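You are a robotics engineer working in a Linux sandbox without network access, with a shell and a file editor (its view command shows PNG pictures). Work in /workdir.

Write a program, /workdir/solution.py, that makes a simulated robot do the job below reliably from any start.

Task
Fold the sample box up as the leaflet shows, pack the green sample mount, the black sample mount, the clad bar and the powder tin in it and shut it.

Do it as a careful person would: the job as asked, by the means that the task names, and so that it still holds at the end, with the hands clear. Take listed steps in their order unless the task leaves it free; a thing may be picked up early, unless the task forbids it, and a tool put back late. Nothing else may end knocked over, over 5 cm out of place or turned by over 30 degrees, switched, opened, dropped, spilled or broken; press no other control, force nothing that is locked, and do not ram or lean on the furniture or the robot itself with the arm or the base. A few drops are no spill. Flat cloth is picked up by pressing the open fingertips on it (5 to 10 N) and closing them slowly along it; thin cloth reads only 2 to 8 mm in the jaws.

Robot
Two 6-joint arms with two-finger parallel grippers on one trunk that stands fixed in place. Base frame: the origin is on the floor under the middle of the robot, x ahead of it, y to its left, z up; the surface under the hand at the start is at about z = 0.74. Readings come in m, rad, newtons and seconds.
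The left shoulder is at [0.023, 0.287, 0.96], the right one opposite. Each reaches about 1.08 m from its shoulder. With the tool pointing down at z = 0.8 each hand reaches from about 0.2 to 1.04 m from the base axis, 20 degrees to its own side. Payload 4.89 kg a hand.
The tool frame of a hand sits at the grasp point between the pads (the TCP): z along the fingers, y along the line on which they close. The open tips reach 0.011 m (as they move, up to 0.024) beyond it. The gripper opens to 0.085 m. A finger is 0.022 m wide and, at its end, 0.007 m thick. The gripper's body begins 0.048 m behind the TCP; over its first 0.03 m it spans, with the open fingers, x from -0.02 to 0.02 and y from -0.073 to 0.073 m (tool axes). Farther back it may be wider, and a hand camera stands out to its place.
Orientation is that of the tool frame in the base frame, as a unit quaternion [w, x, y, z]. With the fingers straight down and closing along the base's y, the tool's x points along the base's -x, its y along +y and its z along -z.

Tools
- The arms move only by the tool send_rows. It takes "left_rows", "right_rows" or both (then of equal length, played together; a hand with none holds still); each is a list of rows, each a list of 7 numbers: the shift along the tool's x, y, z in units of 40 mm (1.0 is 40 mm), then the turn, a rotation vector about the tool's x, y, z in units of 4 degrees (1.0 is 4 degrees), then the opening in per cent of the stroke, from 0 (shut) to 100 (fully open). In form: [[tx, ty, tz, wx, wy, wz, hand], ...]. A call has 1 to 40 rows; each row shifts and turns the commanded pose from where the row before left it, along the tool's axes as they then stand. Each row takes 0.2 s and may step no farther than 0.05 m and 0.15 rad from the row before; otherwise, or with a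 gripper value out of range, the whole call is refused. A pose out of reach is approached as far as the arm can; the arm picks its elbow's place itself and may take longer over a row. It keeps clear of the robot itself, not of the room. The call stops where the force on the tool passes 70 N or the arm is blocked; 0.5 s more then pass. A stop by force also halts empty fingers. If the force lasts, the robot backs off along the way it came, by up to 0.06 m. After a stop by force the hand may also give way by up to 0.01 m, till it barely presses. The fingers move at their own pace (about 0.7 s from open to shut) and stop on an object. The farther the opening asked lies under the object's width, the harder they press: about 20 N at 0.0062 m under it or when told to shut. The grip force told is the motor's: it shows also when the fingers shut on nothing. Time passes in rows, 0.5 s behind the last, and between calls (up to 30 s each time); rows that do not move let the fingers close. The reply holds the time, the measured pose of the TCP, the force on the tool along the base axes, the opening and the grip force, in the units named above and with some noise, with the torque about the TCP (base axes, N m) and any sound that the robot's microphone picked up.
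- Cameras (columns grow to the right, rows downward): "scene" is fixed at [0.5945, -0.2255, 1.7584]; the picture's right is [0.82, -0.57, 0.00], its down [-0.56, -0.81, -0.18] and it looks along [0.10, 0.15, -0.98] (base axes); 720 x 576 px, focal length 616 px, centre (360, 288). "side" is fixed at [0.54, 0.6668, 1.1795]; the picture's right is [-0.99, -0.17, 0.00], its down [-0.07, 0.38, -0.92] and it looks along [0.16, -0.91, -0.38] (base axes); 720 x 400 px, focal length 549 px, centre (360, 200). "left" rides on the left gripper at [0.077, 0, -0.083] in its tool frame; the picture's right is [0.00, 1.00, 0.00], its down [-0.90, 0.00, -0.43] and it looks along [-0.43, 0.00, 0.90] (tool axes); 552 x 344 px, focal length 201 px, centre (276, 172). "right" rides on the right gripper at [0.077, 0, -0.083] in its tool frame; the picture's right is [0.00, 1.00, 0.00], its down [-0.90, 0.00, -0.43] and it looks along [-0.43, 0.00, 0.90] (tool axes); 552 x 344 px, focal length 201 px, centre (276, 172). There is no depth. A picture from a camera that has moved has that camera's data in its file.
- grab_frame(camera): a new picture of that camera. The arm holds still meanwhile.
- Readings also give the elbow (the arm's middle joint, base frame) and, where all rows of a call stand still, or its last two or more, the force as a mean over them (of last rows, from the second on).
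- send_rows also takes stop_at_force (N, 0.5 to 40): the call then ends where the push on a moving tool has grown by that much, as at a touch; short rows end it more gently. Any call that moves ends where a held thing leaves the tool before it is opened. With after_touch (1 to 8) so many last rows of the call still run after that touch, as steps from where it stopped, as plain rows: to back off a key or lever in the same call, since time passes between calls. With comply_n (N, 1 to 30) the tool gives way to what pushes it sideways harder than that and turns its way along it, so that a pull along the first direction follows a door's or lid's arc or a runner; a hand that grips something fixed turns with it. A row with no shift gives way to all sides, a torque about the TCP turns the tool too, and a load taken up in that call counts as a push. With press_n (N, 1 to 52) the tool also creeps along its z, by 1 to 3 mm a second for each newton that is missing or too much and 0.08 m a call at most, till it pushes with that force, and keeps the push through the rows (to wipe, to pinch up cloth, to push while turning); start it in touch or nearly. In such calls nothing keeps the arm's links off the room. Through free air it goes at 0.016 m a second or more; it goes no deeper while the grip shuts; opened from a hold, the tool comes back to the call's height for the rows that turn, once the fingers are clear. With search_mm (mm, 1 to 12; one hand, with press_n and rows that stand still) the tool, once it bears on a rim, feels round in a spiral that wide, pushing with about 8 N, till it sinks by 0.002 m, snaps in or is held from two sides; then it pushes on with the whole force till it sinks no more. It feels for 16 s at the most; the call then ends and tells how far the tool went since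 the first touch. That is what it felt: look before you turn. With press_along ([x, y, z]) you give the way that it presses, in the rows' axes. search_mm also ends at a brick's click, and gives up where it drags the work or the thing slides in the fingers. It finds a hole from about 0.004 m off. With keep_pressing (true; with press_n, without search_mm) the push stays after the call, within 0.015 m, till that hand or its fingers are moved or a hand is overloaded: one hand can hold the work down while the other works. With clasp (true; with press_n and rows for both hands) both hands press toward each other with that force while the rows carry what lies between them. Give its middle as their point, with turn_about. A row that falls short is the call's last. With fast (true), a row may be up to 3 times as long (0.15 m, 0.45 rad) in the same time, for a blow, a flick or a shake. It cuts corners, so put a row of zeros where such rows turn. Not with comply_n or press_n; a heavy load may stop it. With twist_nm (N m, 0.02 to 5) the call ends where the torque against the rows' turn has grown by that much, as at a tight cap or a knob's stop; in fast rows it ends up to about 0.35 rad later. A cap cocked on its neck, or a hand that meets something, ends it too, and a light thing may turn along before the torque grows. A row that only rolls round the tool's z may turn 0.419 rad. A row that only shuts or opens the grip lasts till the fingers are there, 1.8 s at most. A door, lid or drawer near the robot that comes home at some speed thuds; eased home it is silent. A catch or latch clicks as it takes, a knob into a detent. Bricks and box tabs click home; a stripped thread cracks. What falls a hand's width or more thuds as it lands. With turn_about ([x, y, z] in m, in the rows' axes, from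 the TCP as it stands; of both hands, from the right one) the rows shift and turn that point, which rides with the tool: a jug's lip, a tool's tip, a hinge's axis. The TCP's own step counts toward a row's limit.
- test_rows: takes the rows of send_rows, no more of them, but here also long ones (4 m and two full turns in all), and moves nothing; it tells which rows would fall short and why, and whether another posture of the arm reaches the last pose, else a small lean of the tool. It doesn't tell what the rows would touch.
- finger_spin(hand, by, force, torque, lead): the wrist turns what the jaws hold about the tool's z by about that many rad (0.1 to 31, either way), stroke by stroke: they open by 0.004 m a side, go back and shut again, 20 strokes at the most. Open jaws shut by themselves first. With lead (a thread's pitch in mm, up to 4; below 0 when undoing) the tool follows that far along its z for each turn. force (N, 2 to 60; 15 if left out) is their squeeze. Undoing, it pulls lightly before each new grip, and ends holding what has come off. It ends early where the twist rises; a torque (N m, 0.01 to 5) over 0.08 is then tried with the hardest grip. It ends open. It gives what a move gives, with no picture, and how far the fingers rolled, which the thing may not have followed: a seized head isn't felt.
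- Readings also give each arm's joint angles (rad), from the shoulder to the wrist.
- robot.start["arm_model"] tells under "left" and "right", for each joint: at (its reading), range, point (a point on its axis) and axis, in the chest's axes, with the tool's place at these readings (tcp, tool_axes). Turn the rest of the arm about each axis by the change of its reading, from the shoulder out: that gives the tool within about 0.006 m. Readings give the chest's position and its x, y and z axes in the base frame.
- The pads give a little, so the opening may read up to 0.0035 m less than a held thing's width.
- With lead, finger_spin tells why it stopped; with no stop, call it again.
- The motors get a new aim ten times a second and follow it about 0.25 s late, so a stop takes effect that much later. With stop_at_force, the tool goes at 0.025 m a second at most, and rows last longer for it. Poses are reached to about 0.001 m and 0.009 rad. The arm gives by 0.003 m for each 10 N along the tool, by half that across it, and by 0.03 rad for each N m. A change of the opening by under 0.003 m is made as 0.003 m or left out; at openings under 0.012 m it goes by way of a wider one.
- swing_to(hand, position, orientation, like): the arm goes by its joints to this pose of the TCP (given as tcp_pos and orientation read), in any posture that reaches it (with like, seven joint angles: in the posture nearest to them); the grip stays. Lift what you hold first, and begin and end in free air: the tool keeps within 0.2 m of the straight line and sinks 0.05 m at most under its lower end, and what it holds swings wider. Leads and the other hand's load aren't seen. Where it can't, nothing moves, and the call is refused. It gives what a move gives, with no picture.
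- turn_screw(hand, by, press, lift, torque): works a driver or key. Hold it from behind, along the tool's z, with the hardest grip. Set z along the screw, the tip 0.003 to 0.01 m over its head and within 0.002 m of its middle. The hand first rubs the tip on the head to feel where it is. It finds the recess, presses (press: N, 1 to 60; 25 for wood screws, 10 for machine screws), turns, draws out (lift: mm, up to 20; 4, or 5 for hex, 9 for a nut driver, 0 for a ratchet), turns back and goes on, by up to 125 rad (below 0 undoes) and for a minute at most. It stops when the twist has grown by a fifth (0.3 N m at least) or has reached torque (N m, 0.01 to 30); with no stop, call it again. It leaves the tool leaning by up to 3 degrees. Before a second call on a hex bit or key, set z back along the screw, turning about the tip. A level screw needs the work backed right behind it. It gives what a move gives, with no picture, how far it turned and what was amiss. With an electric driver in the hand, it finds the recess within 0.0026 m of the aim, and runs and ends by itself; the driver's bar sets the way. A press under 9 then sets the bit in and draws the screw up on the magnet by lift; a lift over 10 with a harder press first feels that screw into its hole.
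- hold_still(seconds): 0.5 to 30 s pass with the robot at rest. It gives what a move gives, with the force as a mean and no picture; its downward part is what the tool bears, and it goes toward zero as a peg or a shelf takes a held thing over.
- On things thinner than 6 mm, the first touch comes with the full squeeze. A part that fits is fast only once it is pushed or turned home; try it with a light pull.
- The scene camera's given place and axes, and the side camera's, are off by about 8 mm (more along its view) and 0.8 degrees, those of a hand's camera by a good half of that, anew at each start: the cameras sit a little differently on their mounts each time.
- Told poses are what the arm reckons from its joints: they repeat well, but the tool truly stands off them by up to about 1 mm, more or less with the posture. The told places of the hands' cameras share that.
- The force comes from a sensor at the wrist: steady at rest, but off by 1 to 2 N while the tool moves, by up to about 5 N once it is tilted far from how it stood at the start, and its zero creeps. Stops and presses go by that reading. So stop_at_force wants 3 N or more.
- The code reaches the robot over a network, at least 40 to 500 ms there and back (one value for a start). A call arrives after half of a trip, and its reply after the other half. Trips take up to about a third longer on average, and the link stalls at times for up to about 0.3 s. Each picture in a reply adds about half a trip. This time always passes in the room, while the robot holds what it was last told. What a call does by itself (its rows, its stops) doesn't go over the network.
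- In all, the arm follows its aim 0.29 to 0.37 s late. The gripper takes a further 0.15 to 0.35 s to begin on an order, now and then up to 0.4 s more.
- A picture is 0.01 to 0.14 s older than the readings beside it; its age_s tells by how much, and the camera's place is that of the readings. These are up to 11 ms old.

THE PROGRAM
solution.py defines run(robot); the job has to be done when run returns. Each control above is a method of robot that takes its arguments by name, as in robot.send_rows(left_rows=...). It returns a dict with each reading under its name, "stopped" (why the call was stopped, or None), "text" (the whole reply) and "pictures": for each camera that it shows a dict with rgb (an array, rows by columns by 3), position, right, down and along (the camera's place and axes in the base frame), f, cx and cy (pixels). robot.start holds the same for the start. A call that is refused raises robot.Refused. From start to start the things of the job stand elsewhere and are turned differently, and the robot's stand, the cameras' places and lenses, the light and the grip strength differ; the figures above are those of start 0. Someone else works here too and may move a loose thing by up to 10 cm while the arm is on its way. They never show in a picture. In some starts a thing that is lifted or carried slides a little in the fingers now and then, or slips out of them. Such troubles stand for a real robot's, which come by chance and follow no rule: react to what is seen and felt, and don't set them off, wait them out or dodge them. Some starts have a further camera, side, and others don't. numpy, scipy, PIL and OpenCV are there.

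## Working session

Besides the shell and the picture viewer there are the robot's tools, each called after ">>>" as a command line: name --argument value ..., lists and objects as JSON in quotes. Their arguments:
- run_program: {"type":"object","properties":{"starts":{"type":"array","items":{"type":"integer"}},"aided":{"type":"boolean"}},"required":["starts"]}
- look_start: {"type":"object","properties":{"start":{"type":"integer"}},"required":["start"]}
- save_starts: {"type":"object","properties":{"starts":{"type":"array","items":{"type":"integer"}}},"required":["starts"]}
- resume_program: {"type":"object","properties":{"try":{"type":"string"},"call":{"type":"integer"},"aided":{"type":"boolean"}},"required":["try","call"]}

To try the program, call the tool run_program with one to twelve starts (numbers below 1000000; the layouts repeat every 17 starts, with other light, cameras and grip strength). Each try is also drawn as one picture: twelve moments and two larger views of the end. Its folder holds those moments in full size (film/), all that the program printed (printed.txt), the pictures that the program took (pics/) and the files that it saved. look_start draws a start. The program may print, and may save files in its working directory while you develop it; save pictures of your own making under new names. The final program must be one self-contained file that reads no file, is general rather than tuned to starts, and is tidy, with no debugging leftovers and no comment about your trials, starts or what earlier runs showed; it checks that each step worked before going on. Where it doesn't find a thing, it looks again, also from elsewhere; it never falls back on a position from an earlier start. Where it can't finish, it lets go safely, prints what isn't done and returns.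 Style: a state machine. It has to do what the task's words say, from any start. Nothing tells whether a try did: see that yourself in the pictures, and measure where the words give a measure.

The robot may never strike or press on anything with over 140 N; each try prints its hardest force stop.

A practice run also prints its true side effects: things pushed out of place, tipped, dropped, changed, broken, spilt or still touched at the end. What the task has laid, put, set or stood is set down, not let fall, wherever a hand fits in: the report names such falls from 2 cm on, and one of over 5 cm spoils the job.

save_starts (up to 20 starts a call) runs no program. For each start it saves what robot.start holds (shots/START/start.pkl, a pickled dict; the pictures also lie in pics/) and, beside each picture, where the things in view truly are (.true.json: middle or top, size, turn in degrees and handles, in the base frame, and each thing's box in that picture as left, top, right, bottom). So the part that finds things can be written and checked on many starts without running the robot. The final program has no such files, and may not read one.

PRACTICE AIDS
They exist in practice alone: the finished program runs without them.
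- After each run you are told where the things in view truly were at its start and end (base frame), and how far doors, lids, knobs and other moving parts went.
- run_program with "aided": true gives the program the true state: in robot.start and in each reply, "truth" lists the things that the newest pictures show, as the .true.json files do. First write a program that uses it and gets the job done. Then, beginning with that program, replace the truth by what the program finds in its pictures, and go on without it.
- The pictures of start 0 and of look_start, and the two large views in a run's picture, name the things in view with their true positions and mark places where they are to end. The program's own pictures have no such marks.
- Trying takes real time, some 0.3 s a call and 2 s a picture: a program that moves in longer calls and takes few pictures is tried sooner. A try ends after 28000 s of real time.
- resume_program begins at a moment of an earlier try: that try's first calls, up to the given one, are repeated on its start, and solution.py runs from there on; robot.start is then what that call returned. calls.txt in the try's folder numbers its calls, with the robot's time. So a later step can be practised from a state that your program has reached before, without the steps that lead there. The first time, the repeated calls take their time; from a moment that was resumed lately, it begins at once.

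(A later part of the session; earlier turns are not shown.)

```bash
cd /workdir && sed -n 1,420p src/50_job.py
```

```text
# ---------------------------------------------------------------- the job

REST = {"left": Pose(vec(330, 400, 260), down(180)), "right": Pose(vec(310, -360, 260), down(180))}
Hold = namedtuple("Hold", "hand x y camera lean toward force")
HOLD_FLOOR = {hand: Hold(hand, 35, 45 * s, 90 * s, 12, 90 * s, 48) for hand, s in SIDE.items()}
HOLD_FRONT = {hand: Hold(hand, -32, 40 * s, 135 * s, 22, 140 * s, 30) for hand, s in SIDE.items()}
HOLD_LID = Hold("left", 150, 40, 90, 15, 135, 48)

# A crease is made by bending a panel as far as `bend`; it then springs back to about `rest`.
Crease = namedtuple("Crease", "hand hold length bend rest least")
CREASES = {
    "right side": Crease("right", HOLD_FLOOR["left"], 39.5, 152, 90, 72),
    "left side": Crease("left", HOLD_FLOOR["right"], 39.5, 152, 90, 72),
    "right wing": Crease("right", HOLD_LID, 31.3, 70, 39, 27),
}

# A panel of the lid is pinched at a point, by fingers that come from a heading on the flat blank.
# It is then led through stages: the angles of the back wall, the lid and the panel, and a wait.
Bend = namedtuple("Bend", "hand panel point come stages")
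BENDS = {
    "back wall": Bend("right", "right wing", (160, -102), -60, [
        (93, 0, 68, 7), (52, 0, 68, 0), (45, 50, 68, 5), (48, 27, 64, 0)]),
    "right wing": Bend("right", "right wing", (221, -105), -30, [(49, 27, 124, 7), (49, 27, 66, 0)]),
    "left wing": Bend("left", "left wing", (221, 105), 30, [(49, 27, 124, 7), (49, 27, 66, 0)]),
    "flap": Bend("right", "flap", (274, -28), -26, [(42, -6, 124, 7), (42, 12, 68, 0)]),
}
ROLLED = {"front wall": 53.0, "wall top": 58.0, "inner wall": 28.0}
LOCKED = {"front wall": 89.0, "wall top": 88.0, "inner wall": 93.0}
AJAR = {"back wall": 87.0, "lid": 80.0, "flap": 80.0, "left wing": 88.0, "right wing": 88.0}
SPRUNG = {"back wall": 52.0, "lid": 45.0, "flap": 98.0, "left wing": 66.0, "right wing": 66.0}
RECOVER = ("recover",)


def ears(side):
    return [side + " back ear", side + " front ear"]


def on_lid(back, lid, along, inward):
    """The x and z of a point that lies along the lid and inward of it, in box coordinates."""
    return (76.5 + 39 * cos(back) + along * cos(back + lid) - inward * sin(back + lid),
            1.5 + 39 * sin(back) + along * sin(back + lid) + inward * cos(back + lid))


class Job:
    """The state machine. Each state acts and looks; what is then known decides on the next state."""

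    TRIES = {"place": 14, "pack": 7, "find_items": 8, "lock_front": 5}

    def __init__(self, robot):
        self.hands = Hands(robot)
        self.errors = {camera: np.zeros(6) for camera in (*HANDS, "scene")}
        self.box = self.table = self.clutter = self.fixtures = None
        self.holding = self.carrying = self.unconfirmed = None
        self.folds = dict(FLAT)
        self.guesses = [{}]
        self.items = {}
        self.done = set()
        self.visits = Counter()

    def run(self):
        state = self.next_state()
        while state and self.visits[state] < self.TRIES.get(state[0], 4):
            self.visits[state] += 1
            try:
                getattr(self, state[0])(*state[1:])
                state = self.next_state()
            except (Trouble, self.hands.robot.Refused) as trouble:
                print(f"{' '.join(state)}: {trouble}")
                if state != RECOVER:
                    state, self.visits[RECOVER] = RECOVER, 0
        self.withdraw()
        if state:
            print(f"Gave up at '{' '.join(state)}'. Not done: {', '.join(self.left_to_do())}.")
        else:
            print("The box is folded, packed and shut.")

    def next_state(self):
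        if self.table is None:
            return ("survey",)
        if "shut" in self.done:
            return None
        if self.missing():
            return ("find_items",)
        state = self.next_fold() or next((("pack", name) for name in ITEMS if not self.packed(name)), ("shut",))
        if state == ("shut",) and self.folds["flap"] < 80 and self.slope() < 110 and self.visits["squeeze_flap",] < 3:
            state = ("squeeze_flap",)
        if any(map(self.in_box, ITEMS)):
            return state
        if state[0] != "pack":
            room = self.room_needed()
            for name, place in self.items.items():
                if room.distance(item_points(name, place)).min() < 4 and self.visits["park", name] < 4:
                    return ("park", name)
        return state if self.well_placed(state) else ("place", *state)

    def next_fold(self):
        def creased(name):
            return self.folds[name] >= CREASES[name].least

        if "lock" not in self.done:
            for side in ("right", "left"):
                if not creased(side + " side") and max(self.folds[ear] for ear in ears(side)) < 45:
                    return ("crease", side + " side")
            for side in ("left", "right"):
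                if side not in self.done:
                    return ("turn_ears", side)
            return ("lock_front",) if self.folds["wall top"] > 35 else ("roll_front",)
        if any(map(self.in_box, ITEMS)):
            return None
        if self.slope() < 25:
            return ("bend", "back wall") if creased("right wing") else ("crease", "right wing")
        for name in ("right wing", "left wing", "flap"):
            if name not in self.done or self.folds[name] < 50:
                return ("bend", name if self.slope() > 60 else "back wall")
        return ("bend", "flap") if self.slope() > 66 and self.visits["bend", "flap"] < 3 else None

    def slope(self):
        """The lid's angle to the table: 0 when it lies flat, 180 when it is shut."""
        return self.folds["back wall"] + self.folds["lid"]

    def station(self, state):
        at_edge, near = stations(self.table)
        return near if "lock" in self.done and state[0] not in ("pack", "shut") else at_edge

    def is_flat(self):
        return max(self.folds.values()) < 30

    def well_placed(self, state):
        """Whether the box is near enough its station. Only the flat blank can be turned."""
        goal = self.station(state)
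        off = vec(self.box.x - goal.x, self.box.y - goal.y, wrap(self.box.yaw - goal.yaw) * self.is_flat())
        strict = self.is_flat() and self.visits[("place", *state)] < 10
        return (np.abs(off) < ((10, 20, 6) if strict else (15, 32, 10))).all()

    def room_needed(self):
        works = stations(self.table)
        return room_needed(self.box, self.folds, strokes(self.box, works[0]), works)

    def missing(self):
        return [name for name in ITEMS if name not in self.items]

    def in_box(self, name):
        return "lock" in self.done and name in self.items \
            and (np.abs(self.box.from_table(self.items[name].origin)[:2]) < (74, 90)).all()

    def packed(self, name):
        return name in self.done and self.in_box(name)

    def left_to_do(self):
        folding = ["folding the box"] if self.table is None or self.next_fold() else []
        return folding + [f"packing the {name}" for name in ITEMS if not self.packed(name)] + ["shutting the box"]

    # ------------------------------------------------------------ looking

    def view(self, camera):
        picture = self.hands.picture(camera)
        return View(camera, picture, self.errors[camera], np.vstack([self.hands.balls(hand) for hand in HANDS]))

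    def expect(self, folds, *mishaps):
        """Notes what the next moves should make of these folds, and what else they might."""
        self.guesses = [folds, *mishaps, {name: self.folds[name] for name in folds}]
        self.folds.update(folds)

    def look(self, *hands):
        """Finds the box near its last place, and measures the folds that may have changed."""
        views = [self.view(camera) for camera in (*hands, "scene")]
        fit = self.measure(views, self.box)
        if fit.match < 0.6:
            fit = best([fit, self.measure(views, self.box_in(views[-1]))])
        if fit.match < 0.5 or fit.doubt > 1.0:
            raise Trouble("the box is not as expected")
        self.box_moved(fit.place)
        self.folds = fit.folds
        self.guesses = [{name: fit.folds[name] for name in ("back wall", "lid") if fit.folds[name] > 25}]
        return views[-1]

    def box_in(self, scene):
        """Where the scene shows the box, which may have been pushed or moved."""
        found = search_box(scene, self.folds, self.box, 150, self.box.yaw + np.arange(-60, 61, 3))
        return best(fit_box([scene], place, self.folds) for place in (self.box, found) if place).place

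    def measure(self, views, place):
        """The best fit that comes of the guesses; a good one ends the search."""
        fits = []
        for guess in self.guesses:
            fits.append(fit_folds(views, place, {**self.folds, **guess}, list(guess)))
            if fits[-1].match > 0.68:
                break
        return best(fits)

    def box_moved(self, place):
        for name in list(filter(self.in_box, ITEMS)):
            x, y, _ = place.to_table(self.box.from_table(self.items[name].origin))
            self.items[name] = Place(x, y, self.items[name].yaw + place.yaw - self.box.yaw)
        self.box = place

    def look_for_items(self, view, names):
        """Searches the view for these items, wherever nothing else is known to stand."""
        front, wall, line = self.table
        spots = table_grid(4, 0, (front, front + 500), (wall, min(line + 250, 450))).reshape(-1, 3)
        if self.fixtures:
            spots = spots[self.fixtures.distance(spots) > 8]
        for name, place in self.items.items():
            if name not in names:
                spots = spots[np.linalg.norm(spots - place.origin, axis=1) > 28]
        found = ItemFinder(view, self.box, self.folds).search(names, spots)
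        self.items.update(found)
        self.done -= set(found)
        return not self.missing()

    def map_table(self, scene):
        """Checks where the items are, looks for those that have gone, and maps what else stands about."""
        finder, lost = ItemFinder(scene, self.box, self.folds), self.missing()
        for name, place in list(self.items.items()):
            found = finder.near(name, place)
            if found and not self.packed(name):
                self.items[name] = found
            elif not found and finder.shows(name, place):
                lost.append(name)
                if not self.packed(name):
                    del self.items[name]
        if lost:
            self.look_for_items(scene, lost)
        self.clutter = find_clutter(scene, self.table, self.box, self.folds, self.items)
        if self.fixtures is None and not self.missing():
            self.fixtures = self.clutter

    def survey(self):
        """Finds the flat blank, learns from it how the cameras sit, and maps the table."""
        self.hands.travel(240, **REST)
        scene = self.view("scene")
        place = search_box(scene, FLAT)
        if place is None:
            place = self.search_with_hands(lambda view: search_box(view, FLAT))
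        self.box = fit_box([scene], place, FLAT).place
        middle = Place(*self.box.to_table((60, 0, 0))[:2], (self.box.yaw + 90) % 180 - 90 + 10 * self.visits["survey",] - 10)
        spots = {"right": [((-40, -40, 130), down(-90, 8, 180)), ((-110, 0, 140), down(180, 5))],
                 "left": [((-70, 60, 140), down(90, 15, 135)), ((-130, 10, 140), down(180, 15, 135))]}
        views = [scene]
        for hand in spots:
            for point, axes in spots[hand]:
                self.hands.travel(130, **{hand: tip_pose(middle, point, axes)})
                views.append(self.view(hand))
            self.hands.travel(180, **{hand: REST[hand]})
        places = [search_box(view, FLAT, self.box, 80, self.box.yaw + np.arange(-4, 5, 2)) for view in views]
        if None in places:
            raise Trouble("a camera does not show the blank")
        box, errors, sound = calibrate(views, places)
        if not sound:
            raise Trouble("the cameras do not agree on the blank")
        self.box, self.errors = box, errors
        scene = self.view("scene")
        self.table = find_table(scene, box)
        if self.table is None:
            raise Trouble("the table's edges are not in sight")
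        self.map_table(scene)

    def search_with_hands(self, find):
        """Looks over the table with the hands' cameras until `find` finds something."""
        front = self.table.front if self.table else 480
        for hand, spots in (("left", [(60, 60), (60, -120)]), ("right", [(60, -380), (220, -380), (60, -220)])):
            for x, y in spots:
                self.hands.travel(200, **{hand: tip_pose(TABLE, (front + x, y, 200), down(180, 10))})
                found = find(self.view(hand))
                if found:
                    break
            self.hands.travel(200, **{hand: REST[hand]})
            if found:
                return found
        raise Trouble("nothing found")

    def overview(self):
        self.let_go(to_rest=True)
        self.map_table(self.look())

    def find_items(self):
        self.overview()
        if self.missing():
            self.search_with_hands(lambda view: self.look_for_items(view, self.missing()))
            self.clutter = find_clutter(self.view("scene"), self.table, self.box, self.folds, self.items)

    # ------------------------------------------------------------ holding and moving the box

    def at(self, point, axes, opening=0.0, edge=(0, 0, 0), step=40.0):
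        return tip_pose(self.box, point, axes, opening, edge)._replace(step=step)

    def headroom(self):
        """A height at which fingertips pass over the box."""
        return max(70.0, folded_rims(self.box, self.folds)[0][:, 2].max() + 20)

    def let_go(self, to_rest=False):
        """Takes both hands off the box, each to its own side."""
        self.holding = None
        height = max(self.headroom(), 175 * to_rest)
        x, y, _ = self.box.to_table(PIVOT)
        aside = {hand: tip_pose(TABLE, (min(x, 680), max(y + 200 * s, self.table.wall + 210), height + 20), down(180))
                 for hand, s in SIDE.items()}
        self.hands.travel(height, **(REST if to_rest else aside))

    def hold(self, hold):
        """Pins the box to the table with one hand's shut fingers."""
        if self.holding == hold:
            return
        self.let_go()
        axes = down(hold.camera, hold.lean, hold.toward)
        self.hands.travel(self.headroom(), **{hold.hand: self.at((hold.x, hold.y, 60), axes)})
        self.look(*HANDS)
        self.hands.move(hold.hand, self.at((hold.x, hold.y, 60), axes))
        self.hands.lower(**{hold.hand: self.at((hold.x, hold.y, 9), axes)})
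        self.hands.press(hold.hand, hold.force)
        self.hands.press(hold.hand, hold.force, self.hands.force(hold.hand) * (0.4, 0.4, 0))
        if self.hands.force(hold.hand)[2] < 0.7 * hold.force or self.hands.tip(hold.hand)[2] > 10:
            raise Trouble("the box is not pinned down")
        self.holding = hold

    def place(self, *next_state):
        """One stroke that slides the box toward its station: with two hands while it is flat."""
        goal = strokes(self.box, self.station(next_state))[0]
        self.let_go()
        if self.is_flat():
            fingers = drag_grips(self.box, goal, self.table, self.hands.arms)
        else:
            fingers = {"left": (vec(20, 0, 0), down(120, 15))}
        self.hands.travel(self.headroom(), **{
            hand: self.at(point + 60 * Z, axes) for hand, (point, axes) in fingers.items()})
        self.look(*fingers)
        self.hands.move_both({hand: [self.at(point + z * Z, axes) for z in (60, 40)]
                              for hand, (point, axes) in fingers.items()})
        self.hands.lower(**{hand: self.at(point + 11 * Z, axes) for hand, (point, axes) in fingers.items()})
        for hand in fingers:
            if not self.hands.feel(hand, -12 * Z):
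                raise Trouble("no card under the finger")
        way = between(self.box, goal, 16)
        self.hands.move_both({hand: [carried(raised(self.hands.aim[hand], -5), self.box, place)._replace(step=8)
                                     for place in [self.box] + way] for hand in fingers})
        self.box_moved(way[12])
        self.hands.move_both({hand: slow(4, raised(self.hands.aim[hand], 16)) for hand in fingers})
        self.let_go()
        self.box_moved(self.box_in(self.view("scene")))
        self.look(*HANDS)

    # ------------------------------------------------------------ folding

    def hover(self, hand, pose):
        """Brings the hand over its work and looks at the box from there."""
        self.hands.travel(self.headroom(), **{hand: pose})
        before = self.box
        self.look(*HANDS)
        if np.linalg.norm(self.box.origin - before.origin) > 12 or abs(wrap(self.box.yaw - before.yaw)) > 8:
            raise Trouble("the box has moved")
        self.hands.take_aim(hand, loaded=False)

    def feel_edge(self, hand, edge, way, expected):
        """Feels inward for a cut edge of the card; tells how far outside `expected` it lies."""
        off = 6.0
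        for _ in range(3):
            touched = self.hands.feel(hand, -(off + 6) * self.box.axes @ way)
            off = (self.box.from_table(self.hands.tip(hand, edge)) - expected) @ way
            if off < 2.5:
                break
        if touched and abs(off) < 3.5:
            return off
        raise Trouble("the card's edge is not where it was seen")

    def crease(self, name):
        """Lifts a panel by its edge, gets under it, and bends it over far enough to stay up."""
        crease, hands = CREASES[name], self.hands
        hand, length, way = crease.hand, crease.length, PANELS[name].way
        hinge, axes, grip, before = PANELS[name].hinge * (1, 1, 0), down(bearing(way)), length - 7, self.folds[name]

        def at(out, z, step):
            return self.at(hinge + way * out + Z * z, axes, 0, BACK_EDGE, step)

        def arc(angles, radius, step):
            return [at(radius * cos(a) + 1.3 * sin(a), 1.5 + radius * sin(a) - 1.3 * cos(a), step) for a in angles]

        self.hold(crease.hold)
        self.hover(hand, at(length + 6, 60, 40))
        self.expect({name: crease.rest, **{ear: -19.0 for ear in PANELS if PANELS[ear].parent == name}})
        hands.move(hand, at(length + 6, 40, 20))
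        hands.lower(**{hand: at(length + 6, 6, 5)})
        if not hands.feel(hand, -10 * Z) or abs(hands.tip(hand)[2]) > 2.8:
            raise Trouble("no bare table beside the " + name)
        hinge[2] = hands.tip(hand)[2]
        hands.move(hand, at(length + 6, 4, 5))
        hands.take_aim(hand, loaded=False)
        hands.move(hand, at(length + 6, 1.1 if before < 12 else 0.3, 3))
        if before < 12:
            hinge += way * self.feel_edge(hand, BACK_EDGE, way, hinge + way * length)
            hands.move(hand, at(length, 0.3, 3), at(grip, 0.2, 3), *arc((8, 16, 24, 32, 40), grip, 3),
                       at(length + 4, 0.6 * length, 10), at(length + 4, 5, 10), at(length + 3, 0.3, 4))
        bend = min(crease.bend + 8 * (self.visits["crease", name] - 1) * (before > crease.rest / 2), 172)
        hands.move(hand, at(grip + 2, 0.3, 3), *arc((10, 20, 30, *np.linspace(45, min(bend, 90), 4)), grip, 3))
        if hands.tip(hand)[2] < grip - 7:
            raise Trouble("the finger is caught under the " + name)
        if bend < 110:
            hands.wait(7)
            hands.move(hand, at(length + 2, grip, 8), at(length + 2, 60, 20))
        else:
            height = 1.5 + length * sin(bend) - 1.5 * cos(bend)
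            hands.move(hand, *arc([110], grip, 5), *arc([125], grip + 1, 5), *arc([138], grip + 3, 5),
                       at(-length - 1, height + 1, 3), at(-length - 1, height - 2, 3))
            hands.wait(3)
            hands.shift(hand, Z * np.clip(1.3 * (hinge[2] + height - hands.tip(hand)[2]), -5, 5))
            hands.wait(4)
            hands.move(hand, at(6 - length, length + 8, 8), at(6 - length, 65, 20))
        self.hover(hand, at(length - 10, 70, 40))

    def turn_ears(self, hand):
        """Swings the two ears of one side in across the box, then sets the side upright again."""
        s, hands = SIDE[hand], self.hands
        axes, side, before = down(90 * s), hand + " side", dict(self.folds)

        def at(end, angle, gap=0.0, z=20.0, step=10.0):
            along, across = vec(end * cos(angle), -s * sin(angle), 0), vec(end * sin(angle), s * cos(angle), 0)
            off = CARD / 2 + gap + 7 * abs(across[0]) + 11 * abs(across[1])
            return self.at(vec(73 * end, 91.5 * s, z) + 33 * along + off * across, axes, step=step)

        self.hold(HOLD_FLOOR[OTHER[hand]])
```

```bash
cd /workdir && sed -n 420,810p src/50_job.py
```

```text
        self.hold(HOLD_FLOOR[OTHER[hand]])
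        self.hover(hand, self.at((0, 120 * s, 70), axes))
        self.expect(dict.fromkeys([side, *ears(hand)], 90.0))
        for ear, end in zip(ears(hand), (1, -1)):
            if before[ear] < 68:
                start = np.clip(before[ear] - 26, -60, -35) if before[ear] < 40 else before[ear] - 30
                hands.move(hand, at(end, start, 12, 65, 40))
                hands.lower(**{hand: at(end, start, 12)})
                hands.move(hand, *[at(end, angle) for angle in np.linspace(start + 5, 157, 14)])
                hands.wait(5)
                hands.move(hand, *[at(end, angle, step=15) for angle in (130, 100, 70)], at(end, 70, z=65, step=20))
        hands.move(hand, *[self.at((0, y * s, z), axes, 0, BACK_EDGE, step) for y, z, step in (
            (107.5, 65, 40), (107.5, 30, 15), (89.3, 31.5, 4), (107.5, 30, 10), (107.5, 65, 20))])
        self.hover(hand, self.at((0, 110 * s, 80), axes))
        if min(self.folds[name] for name in [side, *ears(hand)]) >= 68:
            self.done.add(hand)

    def roll_front(self):
        """Lifts the front strip, which overhangs the table, and rolls it over the ears."""
        hands, axes, hinge = self.hands, down(180), vec(-76.5, 0, 0)

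        def at(x, z, step):
            return self.at(hinge + vec(x + 76.5, 0, z), axes, 0, BACK_EDGE, step)

        self.hold(HOLD_FLOOR["left"])
        self.hover("right", at(-166, 70, 40))
        flat = self.folds["front wall"] < 8
        self.expect(ROLLED)
        hands.move("right", at(-166, 30, 20))
        hands.lower(right=at(-166, -6, 5))
        if flat:
            hinge -= X * self.feel_edge("right", BACK_EDGE, -X, hinge - 83 * X)
        lift = [at(-76.5 - 79 * cos(a), 79 * sin(a) - max(6, 1 + a / 10), 3.5) for a in range(0, 101, 10)]
        roll = [at(x, z, 5) for x, z in ((-52, 65), (-42, 59), (-34, 53), (-30, 46), (-28, 40), (-28, 34),
                                         (-28, 28), (-30, 22), (-32, 17), (-32, 11))]
        hands.move("right", *lift, *roll)
        hands.wait(5)
        hands.move("right", at(-24, 45, 10), at(-50, 70, 10), at(-100, 90, 10))
        self.hover("right", at(-100, 100, 40))

    def straddle(self, front, back, step=4.0, y=0.0):
        """The right hand across a fold, its two fingertips at these x and z."""
        span, (x, z) = vec(*back) - front, (vec(*back) + front) / 2
        return self.at((x, y, z), down(-90, bearing(span), 180), np.linalg.norm(span), step=step)

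    def swing_inner_wall(self):
        """Pinches the inner wall toward the front wall, lifting it until its tabs scrape past the floor."""
        hands, at = self.hands, self.straddle

        def follow(*tips):
            for outer, inner in tips:
                hands.insist({"right": [at(outer, inner)]})

        hands.move("right", at((-125, 80), (-70, 112), 40), at((-112, 28), (-57, 64), 15))
        follow(((-95, 28), (-44, 66)), ((-78, 28), (-36, 64)), ((-78, 28), (-50, 59)), ((-78, 28), (-49, 46)),
               ((-78, 28), (-47, 37)))
        for _ in range(4):
            follow(((-79, 27), (-46, 29)), ((-79, 20), (-50, 21)), ((-79, 16), (-55, 16)), ((-78, 14), (-60, 14)))
            hands.insist({"right": [at((-73.1, 14), (-73, 14))] * 5})
            for _ in range(9):
                if hands.opening("right") < 10.5:
                    return
                hands.shift("right", 1.5 * Z)
            hands.grip("right", 30)
        raise Trouble("the inner wall does not come round")

    def lock_front(self):
        """Folds the inner wall down and pushes its tabs into the floor's slots until both click."""
        hands, at = self.hands, self.straddle
        self.hold(HOLD_FLOOR["left"])
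        self.hover("right", at((-125, 80), (-70, 112), 40))
        if self.folds["front wall"] > 75:
            hands.move("right", at((-88, 70), (-58, 70), 40))
        else:
            hands.clicks = 0
            self.expect(ROLLED)
            self.swing_inner_wall()
            hands.grip("right", 30)
        self.expect(LOCKED)
        hands.move("right", at((-88, 13), (-58, 13), 10))
        hands.take_aim("right", loaded=False)
        hands.insist({"right": [at((-73.1, 13), (-73, 13))] * 6})
        while hands.clicks < 2 and hands.force("right")[2] < 34 and hands.aim["right"].point[2] > 18:
            hands.shift("right", -1.5 * Z)
        hands.grip("right", 30)
        hands.move("right", at((-88, 70), (-58, 70), 15))
        hands.move("right", *[self.at((-72, 0, 70), down(-90))] * 3, self.at((-72, 0, 48), down(-90), step=10))
        hands.press("right", 25)
        hands.move("right", self.at((-72, 0, 70), down(-90), step=10))
        if hands.clicks >= 2:
            self.expect({"front wall": LOCKED["front wall"]})
        self.hover("right", self.at((-40, -20, 90), down(-90)))
        if self.folds["front wall"] > 78 and (hands.clicks >= 2 or self.visits["lock_front",] >= 4):
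            self.done.add("lock")

    def bend(self, name):
        """Pinches a panel of the lid and leads the back wall, the lid and that panel through their stages."""
        hands, (hand, panel, point, come, stages) = self.hands, BENDS[name]
        hinges = ("back wall", "lid", panel)

        def at(angles, opening=0.0, off=0.0, step=8.0):
            axes, shift = panel_frames(self.box, {**self.folds, **dict(zip(hinges, angles))})[panel]
            along, across = -heading(come), -SIDE[hand] * Z
            tool = axes @ np.stack([np.cross(across, along), across, along], 1)
            tcp = vec(*point, CARD / 2) - along * (off + tip_length(opening))
            return Pose(shift + axes @ tcp, tool, opening, step)

        def found():
            back, lid, angle = (self.folds[hinge] for hinge in hinges)
            return vec(back, lid, max(angle, stages[0][2]) if name == "back wall" else angle)

        self.hold(HOLD_FRONT[OTHER[hand]])
        self.hover(hand, at(found(), 42, 48, 40))
        angles = found()
        self.expect(dict(zip(hinges, stages[-1])))
        hands.move(hand, at(angles, 42, 35, 20), at(angles, 42, 7), at(angles, 20, 2), at(angles))
        hands.grip(hand, 0)
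        if not 1.2 < hands.opening(hand) < 6:
            raise Trouble(f"the {panel} is not between the fingers")
        for *stage, seconds in stages:
            if hands.move(hand, *map(at, np.linspace(angles, stage, 9)[1:])):
                raise Trouble(f"the {panel} slipped from the fingers")
            if seconds:
                hands.wait(seconds)
            angles = stage
        hands.insist({hand: [at(angles, 36, 3)] * 4})
        hands.insist({hand: [at(angles, 36, 48, 12)]})
        self.done.add(name)
        self.let_go()
        self.look(*HANDS)

    # ------------------------------------------------------------ moving the items

    def ground(self, place):
        """The height at which an item stands there: on the card or on the table."""
        lying = [outline for outline in folded_outlines(self.box, self.folds) if outline[:, 2].max() < 8]
        return CARD * any(inside(outline, place.origin) for outline in lying)

    def surroundings(self, name):
        others = {other: place for other, place in self.items.items() if other != name}
        return Surroundings(self.hands.arms, self.table, self.clutter, self.box, self.folds, others)

    def parking_spot(self, name):
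        """The nearest spot of bare table that is out of the way and easy for a hand to get at."""
        front, wall, line = self.table
        spots = table_grid(8, 0, (front + 45, min(front + 450, 860)), (wall + 185, min(line, 150) + 120)).reshape(-1, 3)
        room = np.minimum(self.room_needed().distance(spots) - ITEMS[name].length / 2 + 35, self.clutter.distance(spots) - 15)
        for other, place in self.items.items():
            if other != name:
                room = np.minimum(room, np.linalg.norm(spots - place.origin, axis=1) - 35)
        far = np.linalg.norm(spots - self.items[name].origin, axis=1)
        return spots[np.argmin(far + 30 * np.maximum(50 - room, 0))]

    def park(self, name):
        """Sets an item down where it is out of the way."""
        self.overview()
        if name not in self.items:
            return
        place, spot = self.items[name], self.parking_spot(name)
        goal = Place(spot[0], spot[1], place.yaw)
        grasp = self.surroundings(name).choose([
            (grasp, grasp.hand, [grasp_pose(grasp, spot, lift, 18) for spot in (place, goal) for lift in (0, 75)],
             grasp_cost(grasp, place, self.box)) for grasp in grasps(name, (0, 12, -12, 24, -24, 34, -34))])
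        if grasp is None:
            raise Trouble("no way to take hold of the " + name)
        self.carry(name, grasp, [goal])

    def slot(self, name):
        """The item's own place in the box or, if that is taken, the nearest free one."""
        item = ITEMS[name]
        spots = table_grid(2, 0, (-64 + item.width / 2, 69 - item.width / 2),
                           (-76 + item.length / 2, 77 - item.length / 2)).reshape(-1, 3)
        cost = np.linalg.norm(spots[:, :2] - item.slot, axis=1)
        rim = spots[:, None] + item_rim(item, 90)[0]
        for other, place in self.items.items():
            if other != name and self.in_box(other):
                taken = self.box.from_table(item_points(other, place)[:24])
                gap = np.linalg.norm(rim[:, :, None] - taken, axis=3).min((1, 2))
                cost += 100 * np.maximum(6 - gap, 0)
        return self.box.to_table(spots[np.argmin(cost)])

    def pack(self, name):
        """Sets an item down on the box's floor."""
        self.overview()
        if name not in self.items or self.packed(name):
            return
        place, (x, y, _), options = self.items[name], self.slot(name), []
        gate = self.box.to_table((-10, np.copysign(205, self.box.from_table(place.origin)[1]), 0))
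        gate, foot = (place.origin, CARD) if self.in_box(name) else (gate, 0.0)
        is_round = ITEMS[name].length == ITEMS[name].width
        for grasp in grasps(name, [0]):
            for yaw in np.array((180, 90, 270)) - grasp.camera if is_round else (90, 270):
                way = [Place(gate[0], gate[1], place.yaw), Place(gate[0], gate[1], self.box.yaw + yaw),
                       Place(x, y, self.box.yaw + yaw)]
                poses = [grasp_pose(grasp, place, lift, 18) for lift in (foot, 75)] + [grasp_pose(grasp, way[-1], CARD, 9)]
                poses += [grasp_pose(grasp, spot, CARRY_HEIGHT) for spot in between(place, way[0], 2)]
                twist = abs(wrap(way[-1].yaw - place.yaw))
                options.append(((grasp, way), grasp.hand, poses, grasp_cost(grasp, place, self.box) + twist / 40))
        choice = self.surroundings(name).choose(options)
        if self.in_box(name) and (choice is None or self.visits["pack", name] > 4):
            self.done.add(name)
        elif choice is None:
            self.park(name)
        else:
            self.carry(name, *choice)

    def carry(self, name, grasp, way):
        """Takes the item, carries it low by way of these places, and sets it down by touch."""
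        hands, hand, planned = self.hands, grasp.hand, self.items[name]
        hands.travel(175, **{hand: grasp_pose(grasp, planned, 75, 18)})
        place = ItemFinder(self.view(hand), self.box, self.folds).near(name, planned)
        if place is None and not (self.unconfirmed and np.linalg.norm(self.unconfirmed.origin - planned.origin) < 5):
            self.unconfirmed = planned
            return
        place = place or planned
        is_round = ITEMS[name].length == ITEMS[name].width
        place = place._replace(yaw=planned.yaw + (not is_round) * ((place.yaw - planned.yaw + 90) % 180 - 90))
        hands.take_aim(hand, loaded=False)
        hands.move(hand, grasp_pose(grasp, place, 35, 18)._replace(step=20))
        hands.lower(**{hand: grasp_pose(grasp, place, self.ground(place), 18)})
        hands.grip(hand, grasp.width - 10, 5)
        if not -5 < hands.opening(hand) - grasp.width < 3:
            raise Trouble(f"the {name} is not between the fingers")
        self.carrying = (hand, grasp_pose(grasp, place, self.ground(place), -10), grasp.width)
        poses = [grasp_pose(grasp, spot, CARRY_HEIGHT, -10)._replace(step=20) for spot in [place] + way]
        if hands.move(hand, *poses) or hands.opening(hand) < grasp.width - 6:
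            self.carrying = None
            del self.items[name]
            raise Trouble(f"the {name} slipped out of the fingers")
        self.set_down(grasp_pose(grasp, way[-1], self.ground(way[-1]), -10))
        self.items[name] = way[-1]
        if self.in_box(name):
            self.done.add(name)
        hands.shift(hand, 60 * Z, 20)

    def set_down(self, pose):
        """Lowers the held item until it stands, and opens the fingers."""
        hand, _, width = self.carrying
        if self.hands.move(hand, raised(pose, 14)._replace(step=5), stop_at_force=5) == "touch":
            raise Trouble("the item came down on something")
        self.hands.feel(hand, -18 * Z, 3.5)
        self.hands.grip(hand, width + 9)
        self.carrying = None

    # ------------------------------------------------------------ shutting

    def on_lid_corner(self, back, lid, along, tilt, y, over=0.0, lean=30.0, opening=44.0, step=8.0):
        """The right hand with one finger on the lid and the other, if open, beside the right wing."""
        axes = turn(Y, tilt) @ down(180, lean, -90)
        x, z = on_lid(back, lid, along, -CARD / 2)
        edge = (11 * np.clip((180 - back - lid - tilt) / 5, -1, 1), opening / 2, 0)
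        return self.at(vec(x, y, z) + over * axes[:, 2], axes, opening, edge, step)

    def at_left_wing(self, lid, y, step):
        x, z = on_lid(90, lid, 112, 22)
        return self.at((x, y, z), turn(Y, 0.7 * (90 - lid)) @ down(90, 25), 0, BACK_EDGE, step)

    def at_front_wall(self, x, z, step=40.0, y=45.0):
        return self.at((x, y, z), down(180, 20), 0, BACK_EDGE, step)

    def hold_front_wall(self, right):
        """Pins the box by its front wall with the left hand, and brings the right to this pose."""
        self.hands.travel(self.headroom(), left=self.at_front_wall(-71, 52, y=58), right=right)
        self.hands.press("left", 14)
        if not 34 < self.hands.tip("left")[2] < 45:
            raise Trouble("the front wall is not under the finger")

    def squeeze_flap(self):
        """Tips the lid forward and squeezes the flap against it, so that the flap stays square."""
        hands = self.hands

        def over(back, lid, behind, above, step):
            x, z = vec(*on_lid(back, lid, 143, 0)) + (behind, above)
            return self.straddle((x - 84, z), (x, z), step, -40)

        def at(flap, slack=0.0):
            tool = max(130, flap + 8)
            tip = 32 * heading(flap) + 18 * heading(tool)
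            span = (tip[1] + CARD / 2) / -cos(tool)
            tips = (tip + heading(tool - 90) * by for by in (min(slack, 84 - span), -span))
            return self.straddle(*(on_lid(90, 25, 143 + u, w) for u, w, _ in tips), 4, -40)

        self.let_go()
        self.look(*HANDS)
        back, lid = self.folds["back wall"], self.folds["lid"]
        self.hold_front_wall(over(back, lid, 16, 55, 40))
        self.expect({"back wall": 48.0, "lid": 23.0, "flap": 98.0})
        forward = [over(angle, lid, 2, -18, 8) for angle in np.linspace(back, 85 - lid, 4)]
        hands.insist({"right": [over(back, lid, 16, -18, 15), *forward, at(65, 20)]})
        for flap in range(65, 170, 20):
            hands.insist({"right": [at(flap)] * 2})
        hands.wait(7)
        hands.insist({"right": [at(flap, 10) for flap in (165, 145, 125, 105, 85)]})
        hands.insist({"right": [over(70, 20, 2, -18, 8), over(45, 18, 10, -18, 8), over(45, 18, 10, 60, 15)]})
        self.let_go()
        self.look(*HANDS)

    def lower_lid(self):
        """Brings the lid over and steers its wings inside the sides."""
        hands, corner, wing = self.hands, self.on_lid_corner, self.at_left_wing
        behind = down(180, 30, -90)
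        self.hold_front_wall(self.at((250, -90, 160), behind, 44))
        self.expect(AJAR, SPRUNG)
        hands.move("right", self.at((250, -80, 130), behind, 44), corner(38, 0, 141, 10, -65, 22, step=20))
        hands.insist({"right": [corner(*angles, -65, over) for *angles, over in (
            (50, 0, 141, 12, 22), (65, 0, 141, 15, 22), (80, 0, 130, 25, 0), (90, 5, 125, 35, 0),
            (90, 20, 120, 45, 0), (90, 35, 115, 45, 0), (90, 44, 112, 44, 0))]})
        hands.wait(5)
        hands.shift("left", self.box.axes @ (-10, 10, 25))
        hands.take_aim("left", loaded=False)
        hands.move("left", self.at((-80, 135, 110), down(120, 20)), wing(42, 115, 40), wing(42, 103, 4))
        hands.insist({"left": [wing(42, 83, 4)], "right": [corner(90, 44, 112, 44, -45, step=4)]})
        for lid in (52, 58, 65, 72):
            hands.insist({"left": [wing(lid - 2, 83, 5)], "right": [corner(90, lid, 112, 90 - lid, -45, step=5)]})
        hands.insist({"left": [wing(70, 110, 5)], "right": [corner(90, 72, 112, 18, -45, lean=0, step=5)]})
        hands.move("left", self.at((-60, 125, 90), down(130, 20)))

    def shut(self):
        """Lowers the lid, steers the flap inside the front wall, and presses the lid home."""
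        hands, front = self.hands, self.at_front_wall

        def on_top(lid, step):
            return self.on_lid_corner(90, lid, 112, max(0, 90 - lid), -45, lean=0, opening=0, step=step)

        self.overview()
        if not all(map(self.packed, ITEMS)):
            return
        self.let_go()
        self.look(*HANDS)
        if self.slope() < 140:
            self.lower_lid()
        else:
            self.expect(AJAR, SPRUNG)
            hands.travel(self.headroom(), left=front(-110, 90), right=on_top(55, 40))
        hands.move_both({"left": [front(-110, 75), front(-95, 51)], "right": [on_top(72, 8)]})
        hands.move("left", front(-64, 51, 3))
        hands.move("right", on_top(80, 3))
        hands.move("left", front(-90, 56, 8))
        hands.move("right", on_top(85, 4), on_top(90, 4), on_top(93, 4), stop_at_force=15)
        is_home = hands.tip("right")[2] < 41
        hands.wait(7 if is_home else 0.5)
        hands.shift("right", 12 * Z, 4)
        self.let_go()
        self.look(*HANDS)
        if is_home and 176 < self.slope() < 188 and min(self.folds[name] for name in AJAR) > 45:
            self.done.add("shut")

    # ------------------------------------------------------------ when something goes wrong

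    def free_hands(self):
        """Puts back what a hand carries, and lifts both hands off whatever they touch."""
        hands = self.hands
        if self.carrying:
            hand, origin, _ = self.carrying
            hands.take_aim(hand)
            hands.move(hand, hands.aim[hand]._replace(point=vec(*hands.aim[hand].point[:2], origin.point[2] + CARRY_HEIGHT)),
                       raised(origin, CARRY_HEIGHT)._replace(step=20))
            self.set_down(origin)
        for hand in HANDS:
            hands.take_aim(hand)
            if hands.opening(hand) > 1.2:
                hands.grip(hand, min(hands.opening(hand) + 14, STROKE))
            hands.insist({hand: slow(6, raised(hands.aim[hand], max(0, 60 - hands.tip(hand)[2])))})
        self.holding = None

    def recover(self):
        """Takes the hands away and finds out afresh how the box and the items lie."""
        self.free_hands()
        self.hands.travel(200, **REST)
        if self.table is None:
            return
        scene = self.view("scene")
        self.box_moved(self.box_in(scene))
        self.let_go()
        if self.visits[RECOVER] > 1:
            free = AJAR if "lock" in self.done else ["left side", "right side", *ears("left"), *ears("right"), *ROLLED]
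            self.guesses.append({name: self.folds[name] for name in free})
        self.look(*HANDS)
        self.map_table(scene)

    def withdraw(self):
        try:
            self.free_hands()
            self.hands.travel(200, **REST)
        except (Trouble, self.hands.robot.Refused) as trouble:
            print(f"The hands could not be taken all the way back: {trouble}")


def run(robot):
    Job(robot).run()
```

```bash
cd /workdir && cat dev/v.py dev/t20.py dev/sub.py dev/lg.sh; ls runs/051_start9 | head -50; tail -30 runs/051_start9/log.txt | cut -c1-220
```

```text
import sys,glob,json,os,pickle,time
import numpy as np,cv2
np.set_printoptions(precision=2,suppress=True,linewidth=170)
for f in sorted(glob.glob('/workdir/src/*.py')): exec(compile(open(f).read(),f,'exec'))
def pic(path):
    c=json.load(open(path.replace('.png','.json'))); c['rgb']=cv2.imread(path)[:,:,::-1].copy(); return c
def view(path,err=None,blockers=()):
    v=View(path.split('_')[-1][:-4],pic(path),np.zeros(6) if err is None else err,blockers); v.path=path; return v
def truth(i):
    T={}
    for f in glob.glob(f'/workdir/shots/{i}/pics/*.true.json'):
        for t in json.load(open(f))['things']: T[t['name']]=t
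    return T
def trueplace(i):
    t=truth(i)['sample box']; return Place(t['centre'][0]*1000,t['centre'][1]*1000,wrap(t['yaw']+90))
def draw(v,place,folds,k=2,reach=2.5):
    im=cv2.resize(v.rgb.astype(np.uint8)[:,:,::-1],None,fx=k,fy=k,interpolation=cv2.INTER_CUBIC)
    E=expected_edges(v,place,folds); F=find_edges(E,reach); m=edge_misses([F],place,folds); ok={(i,f) for i,f,x in zip(F.index,F.face,m) if abs(x)<1}
    for i,f,kind,p in zip(E.index,E.face,E.kind,E.pixel):
        cv2.circle(im,tuple(np.round(((p+0.5)*k-0.5)*8).astype(int)),10,[(0,160,0),(255,120,0),(0,220,220)][kind] if (i,f) in ok else [(0,0,255),(255,0,255),(0,120,255)][kind],-1,cv2.LINE_AA,3)
    return im
def tile(ims,cols,out):
    h=max(i.shape[0] for i in ims); w=max(i.shape[1] for i in ims); W=np.zeros((h*((len(ims)+cols-1)//cols),w*cols,3),np.uint8)
    for j,i in enumerate(ims): W[(j//cols)*h:(j//cols)*h+i.shape[0],(j%cols)*w:(j%cols)*w+i.shape[1]]=i
    cv2.imwrite(out,W)
class FakeStart:
    def __init__(s,i): s.start=pickle.load(open(f'/workdir/shots/{i}/start.pkl','rb'))
def startview(i,cam):
    H=Hands(FakeStart(i)); return View(cam,H.reply['pictures'][cam],np.zeros(6),np.vstack([H.balls(h) for h in HANDS]))
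exec(open('/workdir/dev/hook.py').read().split('KINDS =')[1].split('_print =')[0].join(['KINDS =','']))
def state(run,n): return rich(pickle.load(open(f'/workdir/runs/{run}/state_{n}.pkl','rb')))
def picfiles(run):
    calls=[l.split() for l in open(f'/workdir/runs/{run}/calls.txt')]
    ns=[int(c[0]) for c in calls if 'grab_frame' in c]
    fs=[f for f in sorted(glob.glob(f'/workdir/runs/{run}/pics/*.png'),key=lambda f:int(os.path.basename(f).split('_')[0])) if not os.path.basename(f).startswith('000')]
    return dict(zip(ns[len(ns)-len(fs):],fs))
def shots(run):
    out={}
    p=f'/workdir/runs/{run}/shots.pkl'
    if os.path.exists(p):
        f=open(p,'rb')
        while True:
            try: d=pickle.load(f); out[d['n']]=d
            except EOFError: break
    return out
def runviews(run,ns,S):
    out=[]; P=picfiles(run); B=shots(run)
    for n in ns:
        f=P[n]; c=f.split('_')[-1][:-4]
        out.append(view(f,S['errors'][c],B[n]['balls'] if n in B else ()))
    return out

def truefolds(d):
    T=d['truth']; F={}
    for n in PANELS:
        t=T.get('sample box '+n.replace('wing','lid wing').replace('flap','lid flap'))
        F[n]=t['now'] if t and 'now' in t else d['folds'][n]
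    if F['lid']>80: F['back wall']=89.; F['left wing']=F['right wing']=87.
    return F
def looks(run):
    """groups of consecutive pictures"""
    B=shots(run); P=picfiles(run); out=[]
    for n in sorted(B):
        if out and out[-1][-1]==n-1: out[-1].append(n)
        else: out.append([n])
    return [g for g in out if B[g[-1]]['camera']=='scene' and B[g[0]]['box'] and any(np.any(e) for e in B[g[0]]['errors'].values())]
_C={}
def getlook(run,g):
    if run not in _C: _C[run]=shots(run),picfiles(run)
    B,P=_C[run]; V=[view(P[n],B[n]['errors'][B[n]['camera']],B[n]['balls']) for n in g]; d=B[g[-1]]; t=d['truth']['sample box']
    return V,Place(t['centre'][0]*1000,t['centre'][1]*1000,wrap(t['yaw']+90)),truefolds(d),d
def short(n): return "".join(w[0] for w in n.split()) if n!='flap' else 'fl'
exec(open('/workdir/dev/v.py').read())
S=state('051_start9',384); H=Hands(FakeStart(9)); print(S['table'],S['items'])
name='clad bar'; others={n:p for n,p in S['items'].items() if n!=name}
W=Surroundings(H.arms,S['table'],S['clutter'],S['box'],S['folds'],others)
for place in (Place(672,-557,32),):
  print('clutter d',S['clutter'].distance(place.origin[None]))
  for g in grasps(name,(0,12,-12,24,-24,34,-34,45,-45)):
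    if g.hand!='right': continue
    P=[grasp_pose(g,place,l,18) for l in (0,75)]; a=H.arms['right'].solve(P[0])
    B=gripper_balls(P[0])
    print(tuple(g)[1:],'cam %.0f'%bearing(P[0].axes[:,0]),'room %.0f'%min(W.hand_room(p) for p in P),'hand-wall %.0f'%((B[:,1]-B[:,3]).min()-S['table'].wall),'arm-wall',None if a is None else round((H.arms['right'].balls(a)[:,1]-H.arms['right'].balls(a)[:,3]).min()-S['table'].wall))
def sub(f,*pairs):
    f='/workdir/'+f; s=open(f).read()
    for a,b in zip(pairs[::2],pairs[1::2]):
        assert s.count(a)==1,(a,s.count(a)); s=s.replace(a,b)
    open(f,'w').write(s)
#!/bin/bash
# lg.sh run startpattern endpattern
awk -v a="$2" -v b="$3" 'f&&/^== /&&$0~b{print; exit} /^== /&&$0~a{f=1} f{print}' runs/$1/log.txt | sed 's/stopped in row//; s/([a-z]* hand): the held thing left the tool.*comma[n ]*/LOSS /; s/([a-z]* hand): the force on the tool changed by as much/TOUCH/; s/^\(== .\{80\}\).*/\1/' | cut -c1-170
calls.txt
film
film.png
log.txt
pics
printed.txt
shots.pkl
solution.py
state_0.pkl
state_102.pkl
state_121.pkl
state_13.pkl
state_150.pkl
state_165.pkl
state_208.pkl
state_236.pkl
state_25.pkl
state_265.pkl
state_290.pkl
state_315.pkl
state_340.pkl
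state_353.pkl
state_365.pkl
state_384.pkl
state_396.pkl
state_408.pkl
state_41.pkl
state_420.pkl
state_432.pkl
state_444.pkl
state_456.pkl
state_71.pkl
   look#436 match 0.51 doubt 0.20 moved [-0.  -0.1] 0.0 miss [-1.4 -0.7] -0.2 bw 32/34
   look#436 match 0.51 doubt 0.20 moved [-0.  -0.1] 0.0 miss [-1.4 -0.7] -0.2 bw 32/34
   items#436 scene green [ 570.9 -111.9    2.8] miss 0.1 powde [ 596.5 -376.     0. ] miss 1.5 black [ 624.9 -109.2    2.8] miss 0.3 clad  [ 672. -557.   32.] miss 3.2
!! pack clad bar: no way to take hold of the clad bar
#437 905s  |l [-238.8 557.6 235.8] e[0.1 0.1 -0.1] F[0 0 0] o0.0 
#438 906s  |r [-296.6 -201.3 235.6] e[-0.1 0.2 -0.4] F[-1 1 -1] o0.0 
#439 908s  |l [-238.9 557.6 235.9] e[0.4 0.4 0.1] F[0 0 0] o0.0 |r [-297.2 -200.5 235.7] e[-0.4 0.4 -0.1] F[-1 1 -1] o0.0 
#441 912s  |l [38.9 199.9 202.2] e[-1.  0.1 0.6] F[0 0 0] o0.0 |r [19.2 -199.2 201.5] e[-0.9 0.6 -0.1] F[-1 1 0] o0.0 
   look#444 match 0.76 doubt 0.12 moved [-0.4 -0. ] -0.1 miss [-1.8 -0.7] -0.3 bw 37/34
   items#444 scene green [ 570.6 -111.9    2.7] miss 0.4 powde [ 596.5 -376.     0. ] miss 1.5 black [ 624.6 -109.3    2.7] miss 0.5 clad  [ 672. -557.   32.] miss 3.2
== after #444 next ('pack', 'clad bar') box [ 596.2 -144.7    2.7] cpu 110 true rfe:90 rs:90 iw:88 wt:91 fw:89 bw:34 rbe:90 ls:89 lfe:90 lbe:89 lw:66 rw:66 l:22 lf:66
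#445 918s  |l [-240.4 556.8 235.5] e[-0.4 0. -0.3] F[0 0 -1] o0.0 |r [-297. -200.8 235.1] e[-0.9 0.6 -0.7] F[-1 1 -1] o0.0 
   look#446 match 0.78 doubt 0.19 moved [0.4 0.1] 0.1 miss [-1.4 -0.6] -0.2 bw 37/34
   items#446 scene green [ 571.  -111.8    2.8] miss 0.2 powde [ 596.5 -376.     0. ] miss 1.5 black [ 624.9 -109.2    2.8] miss 0.2 clad  [ 672. -557.   32.] miss 3.2
#447 921s  |l [-240.2 557.  235.6] e[-0.4 0. -0.2] F[0 0 -1] o0.0 |r [-297.5 -200.6 235.1] e[-0.8 0.6 -0.7] F[-1 1 -1] o0.0 
   look#448 match 0.51 doubt 0.20 moved [-0.  -0.1] 0.0 miss [-1.4 -0.7] -0.2 bw 32/34
   look#448 match 0.51 doubt 0.20 moved [-0.  -0.1] 0.0 miss [-1.4 -0.7] -0.2 bw 32/34
   items#448 scene green [ 570.9 -111.9    2.8] miss 0.1 powde [ 596.5 -376.     0. ] miss 1.5 black [ 624.9 -109.2    2.8] miss 0.3 clad  [ 672. -557.   32.] miss 3.2
!! pack clad bar: no way to take hold of the clad bar
#449 924s  |l [-239.8 557.2 235.6] e[0.1 -0. -0.3] F[0 0 -1] o0.0 
#450 925s  |r [-297.6 -200.3 235.1] e[-0.2 0.2 -0.5] F[-1 1 -1] o0.0 
#451 926s  |l [-239.1 556.5 235.7] e[0.5 -0.5 -0.1] F[0 0 -1] o0.0 |r [-296.9 -200.9 236.1] e[-0.1 0.  0.3] F[-1 1 -1] o0.0 
#453 931s  |l [39.2 199.6 201.4] e[-0.6 -0.1 -0.2] F[0 0 -1] o0.0 |r [19.7 -199.2 201.1] e[-0.4 0.5 -0.5] F[-1 0 -1] o0.0 
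   look#456 match 0.75 doubt 0.13 moved [-0.4 -0. ] -0.1 miss [-1.8 -0.7] -0.3 bw 37/34
   items#456 scene green [ 570.6 -111.9    2.7] miss 0.4 powde [ 596.5 -376.     0. ] miss 1.5 black [ 624.5 -109.3    2.7] miss 0.6 clad  [ 672. -557.   32.] miss 3.2
== after #456 next ('pack', 'clad bar') box [ 596.2 -144.7    2.7] cpu 115 true rfe:90 rs:90 iw:88 wt:91 fw:89 bw:34 rbe:90 ls:89 lfe:90 lbe:89 lw:66 rw:66 l:22 lf:66
#457 934s  |l [39.2 199.7 201.5] e[-0.1 0.2 -0.2] F[0 0 -1] o0.0 
#458 935s  |r [20.4 -199.2 201.2] e[-0.2 0.1 -0.2] F[-1 1 0] o0.0 
#459 939s  |l [-239.6 556.7 236.9] e[0.2 -0.2 1.1] F[1 0 -1] o0.0 |r [-296.5 -201.9 237. ] e[-0.2 -0.6 1.2] F[-1 1 0] o0.0 
!! Gave up at 'pack clad bar'. Not done: packing the clad bar, packing the powder tin, shutting the box.
```

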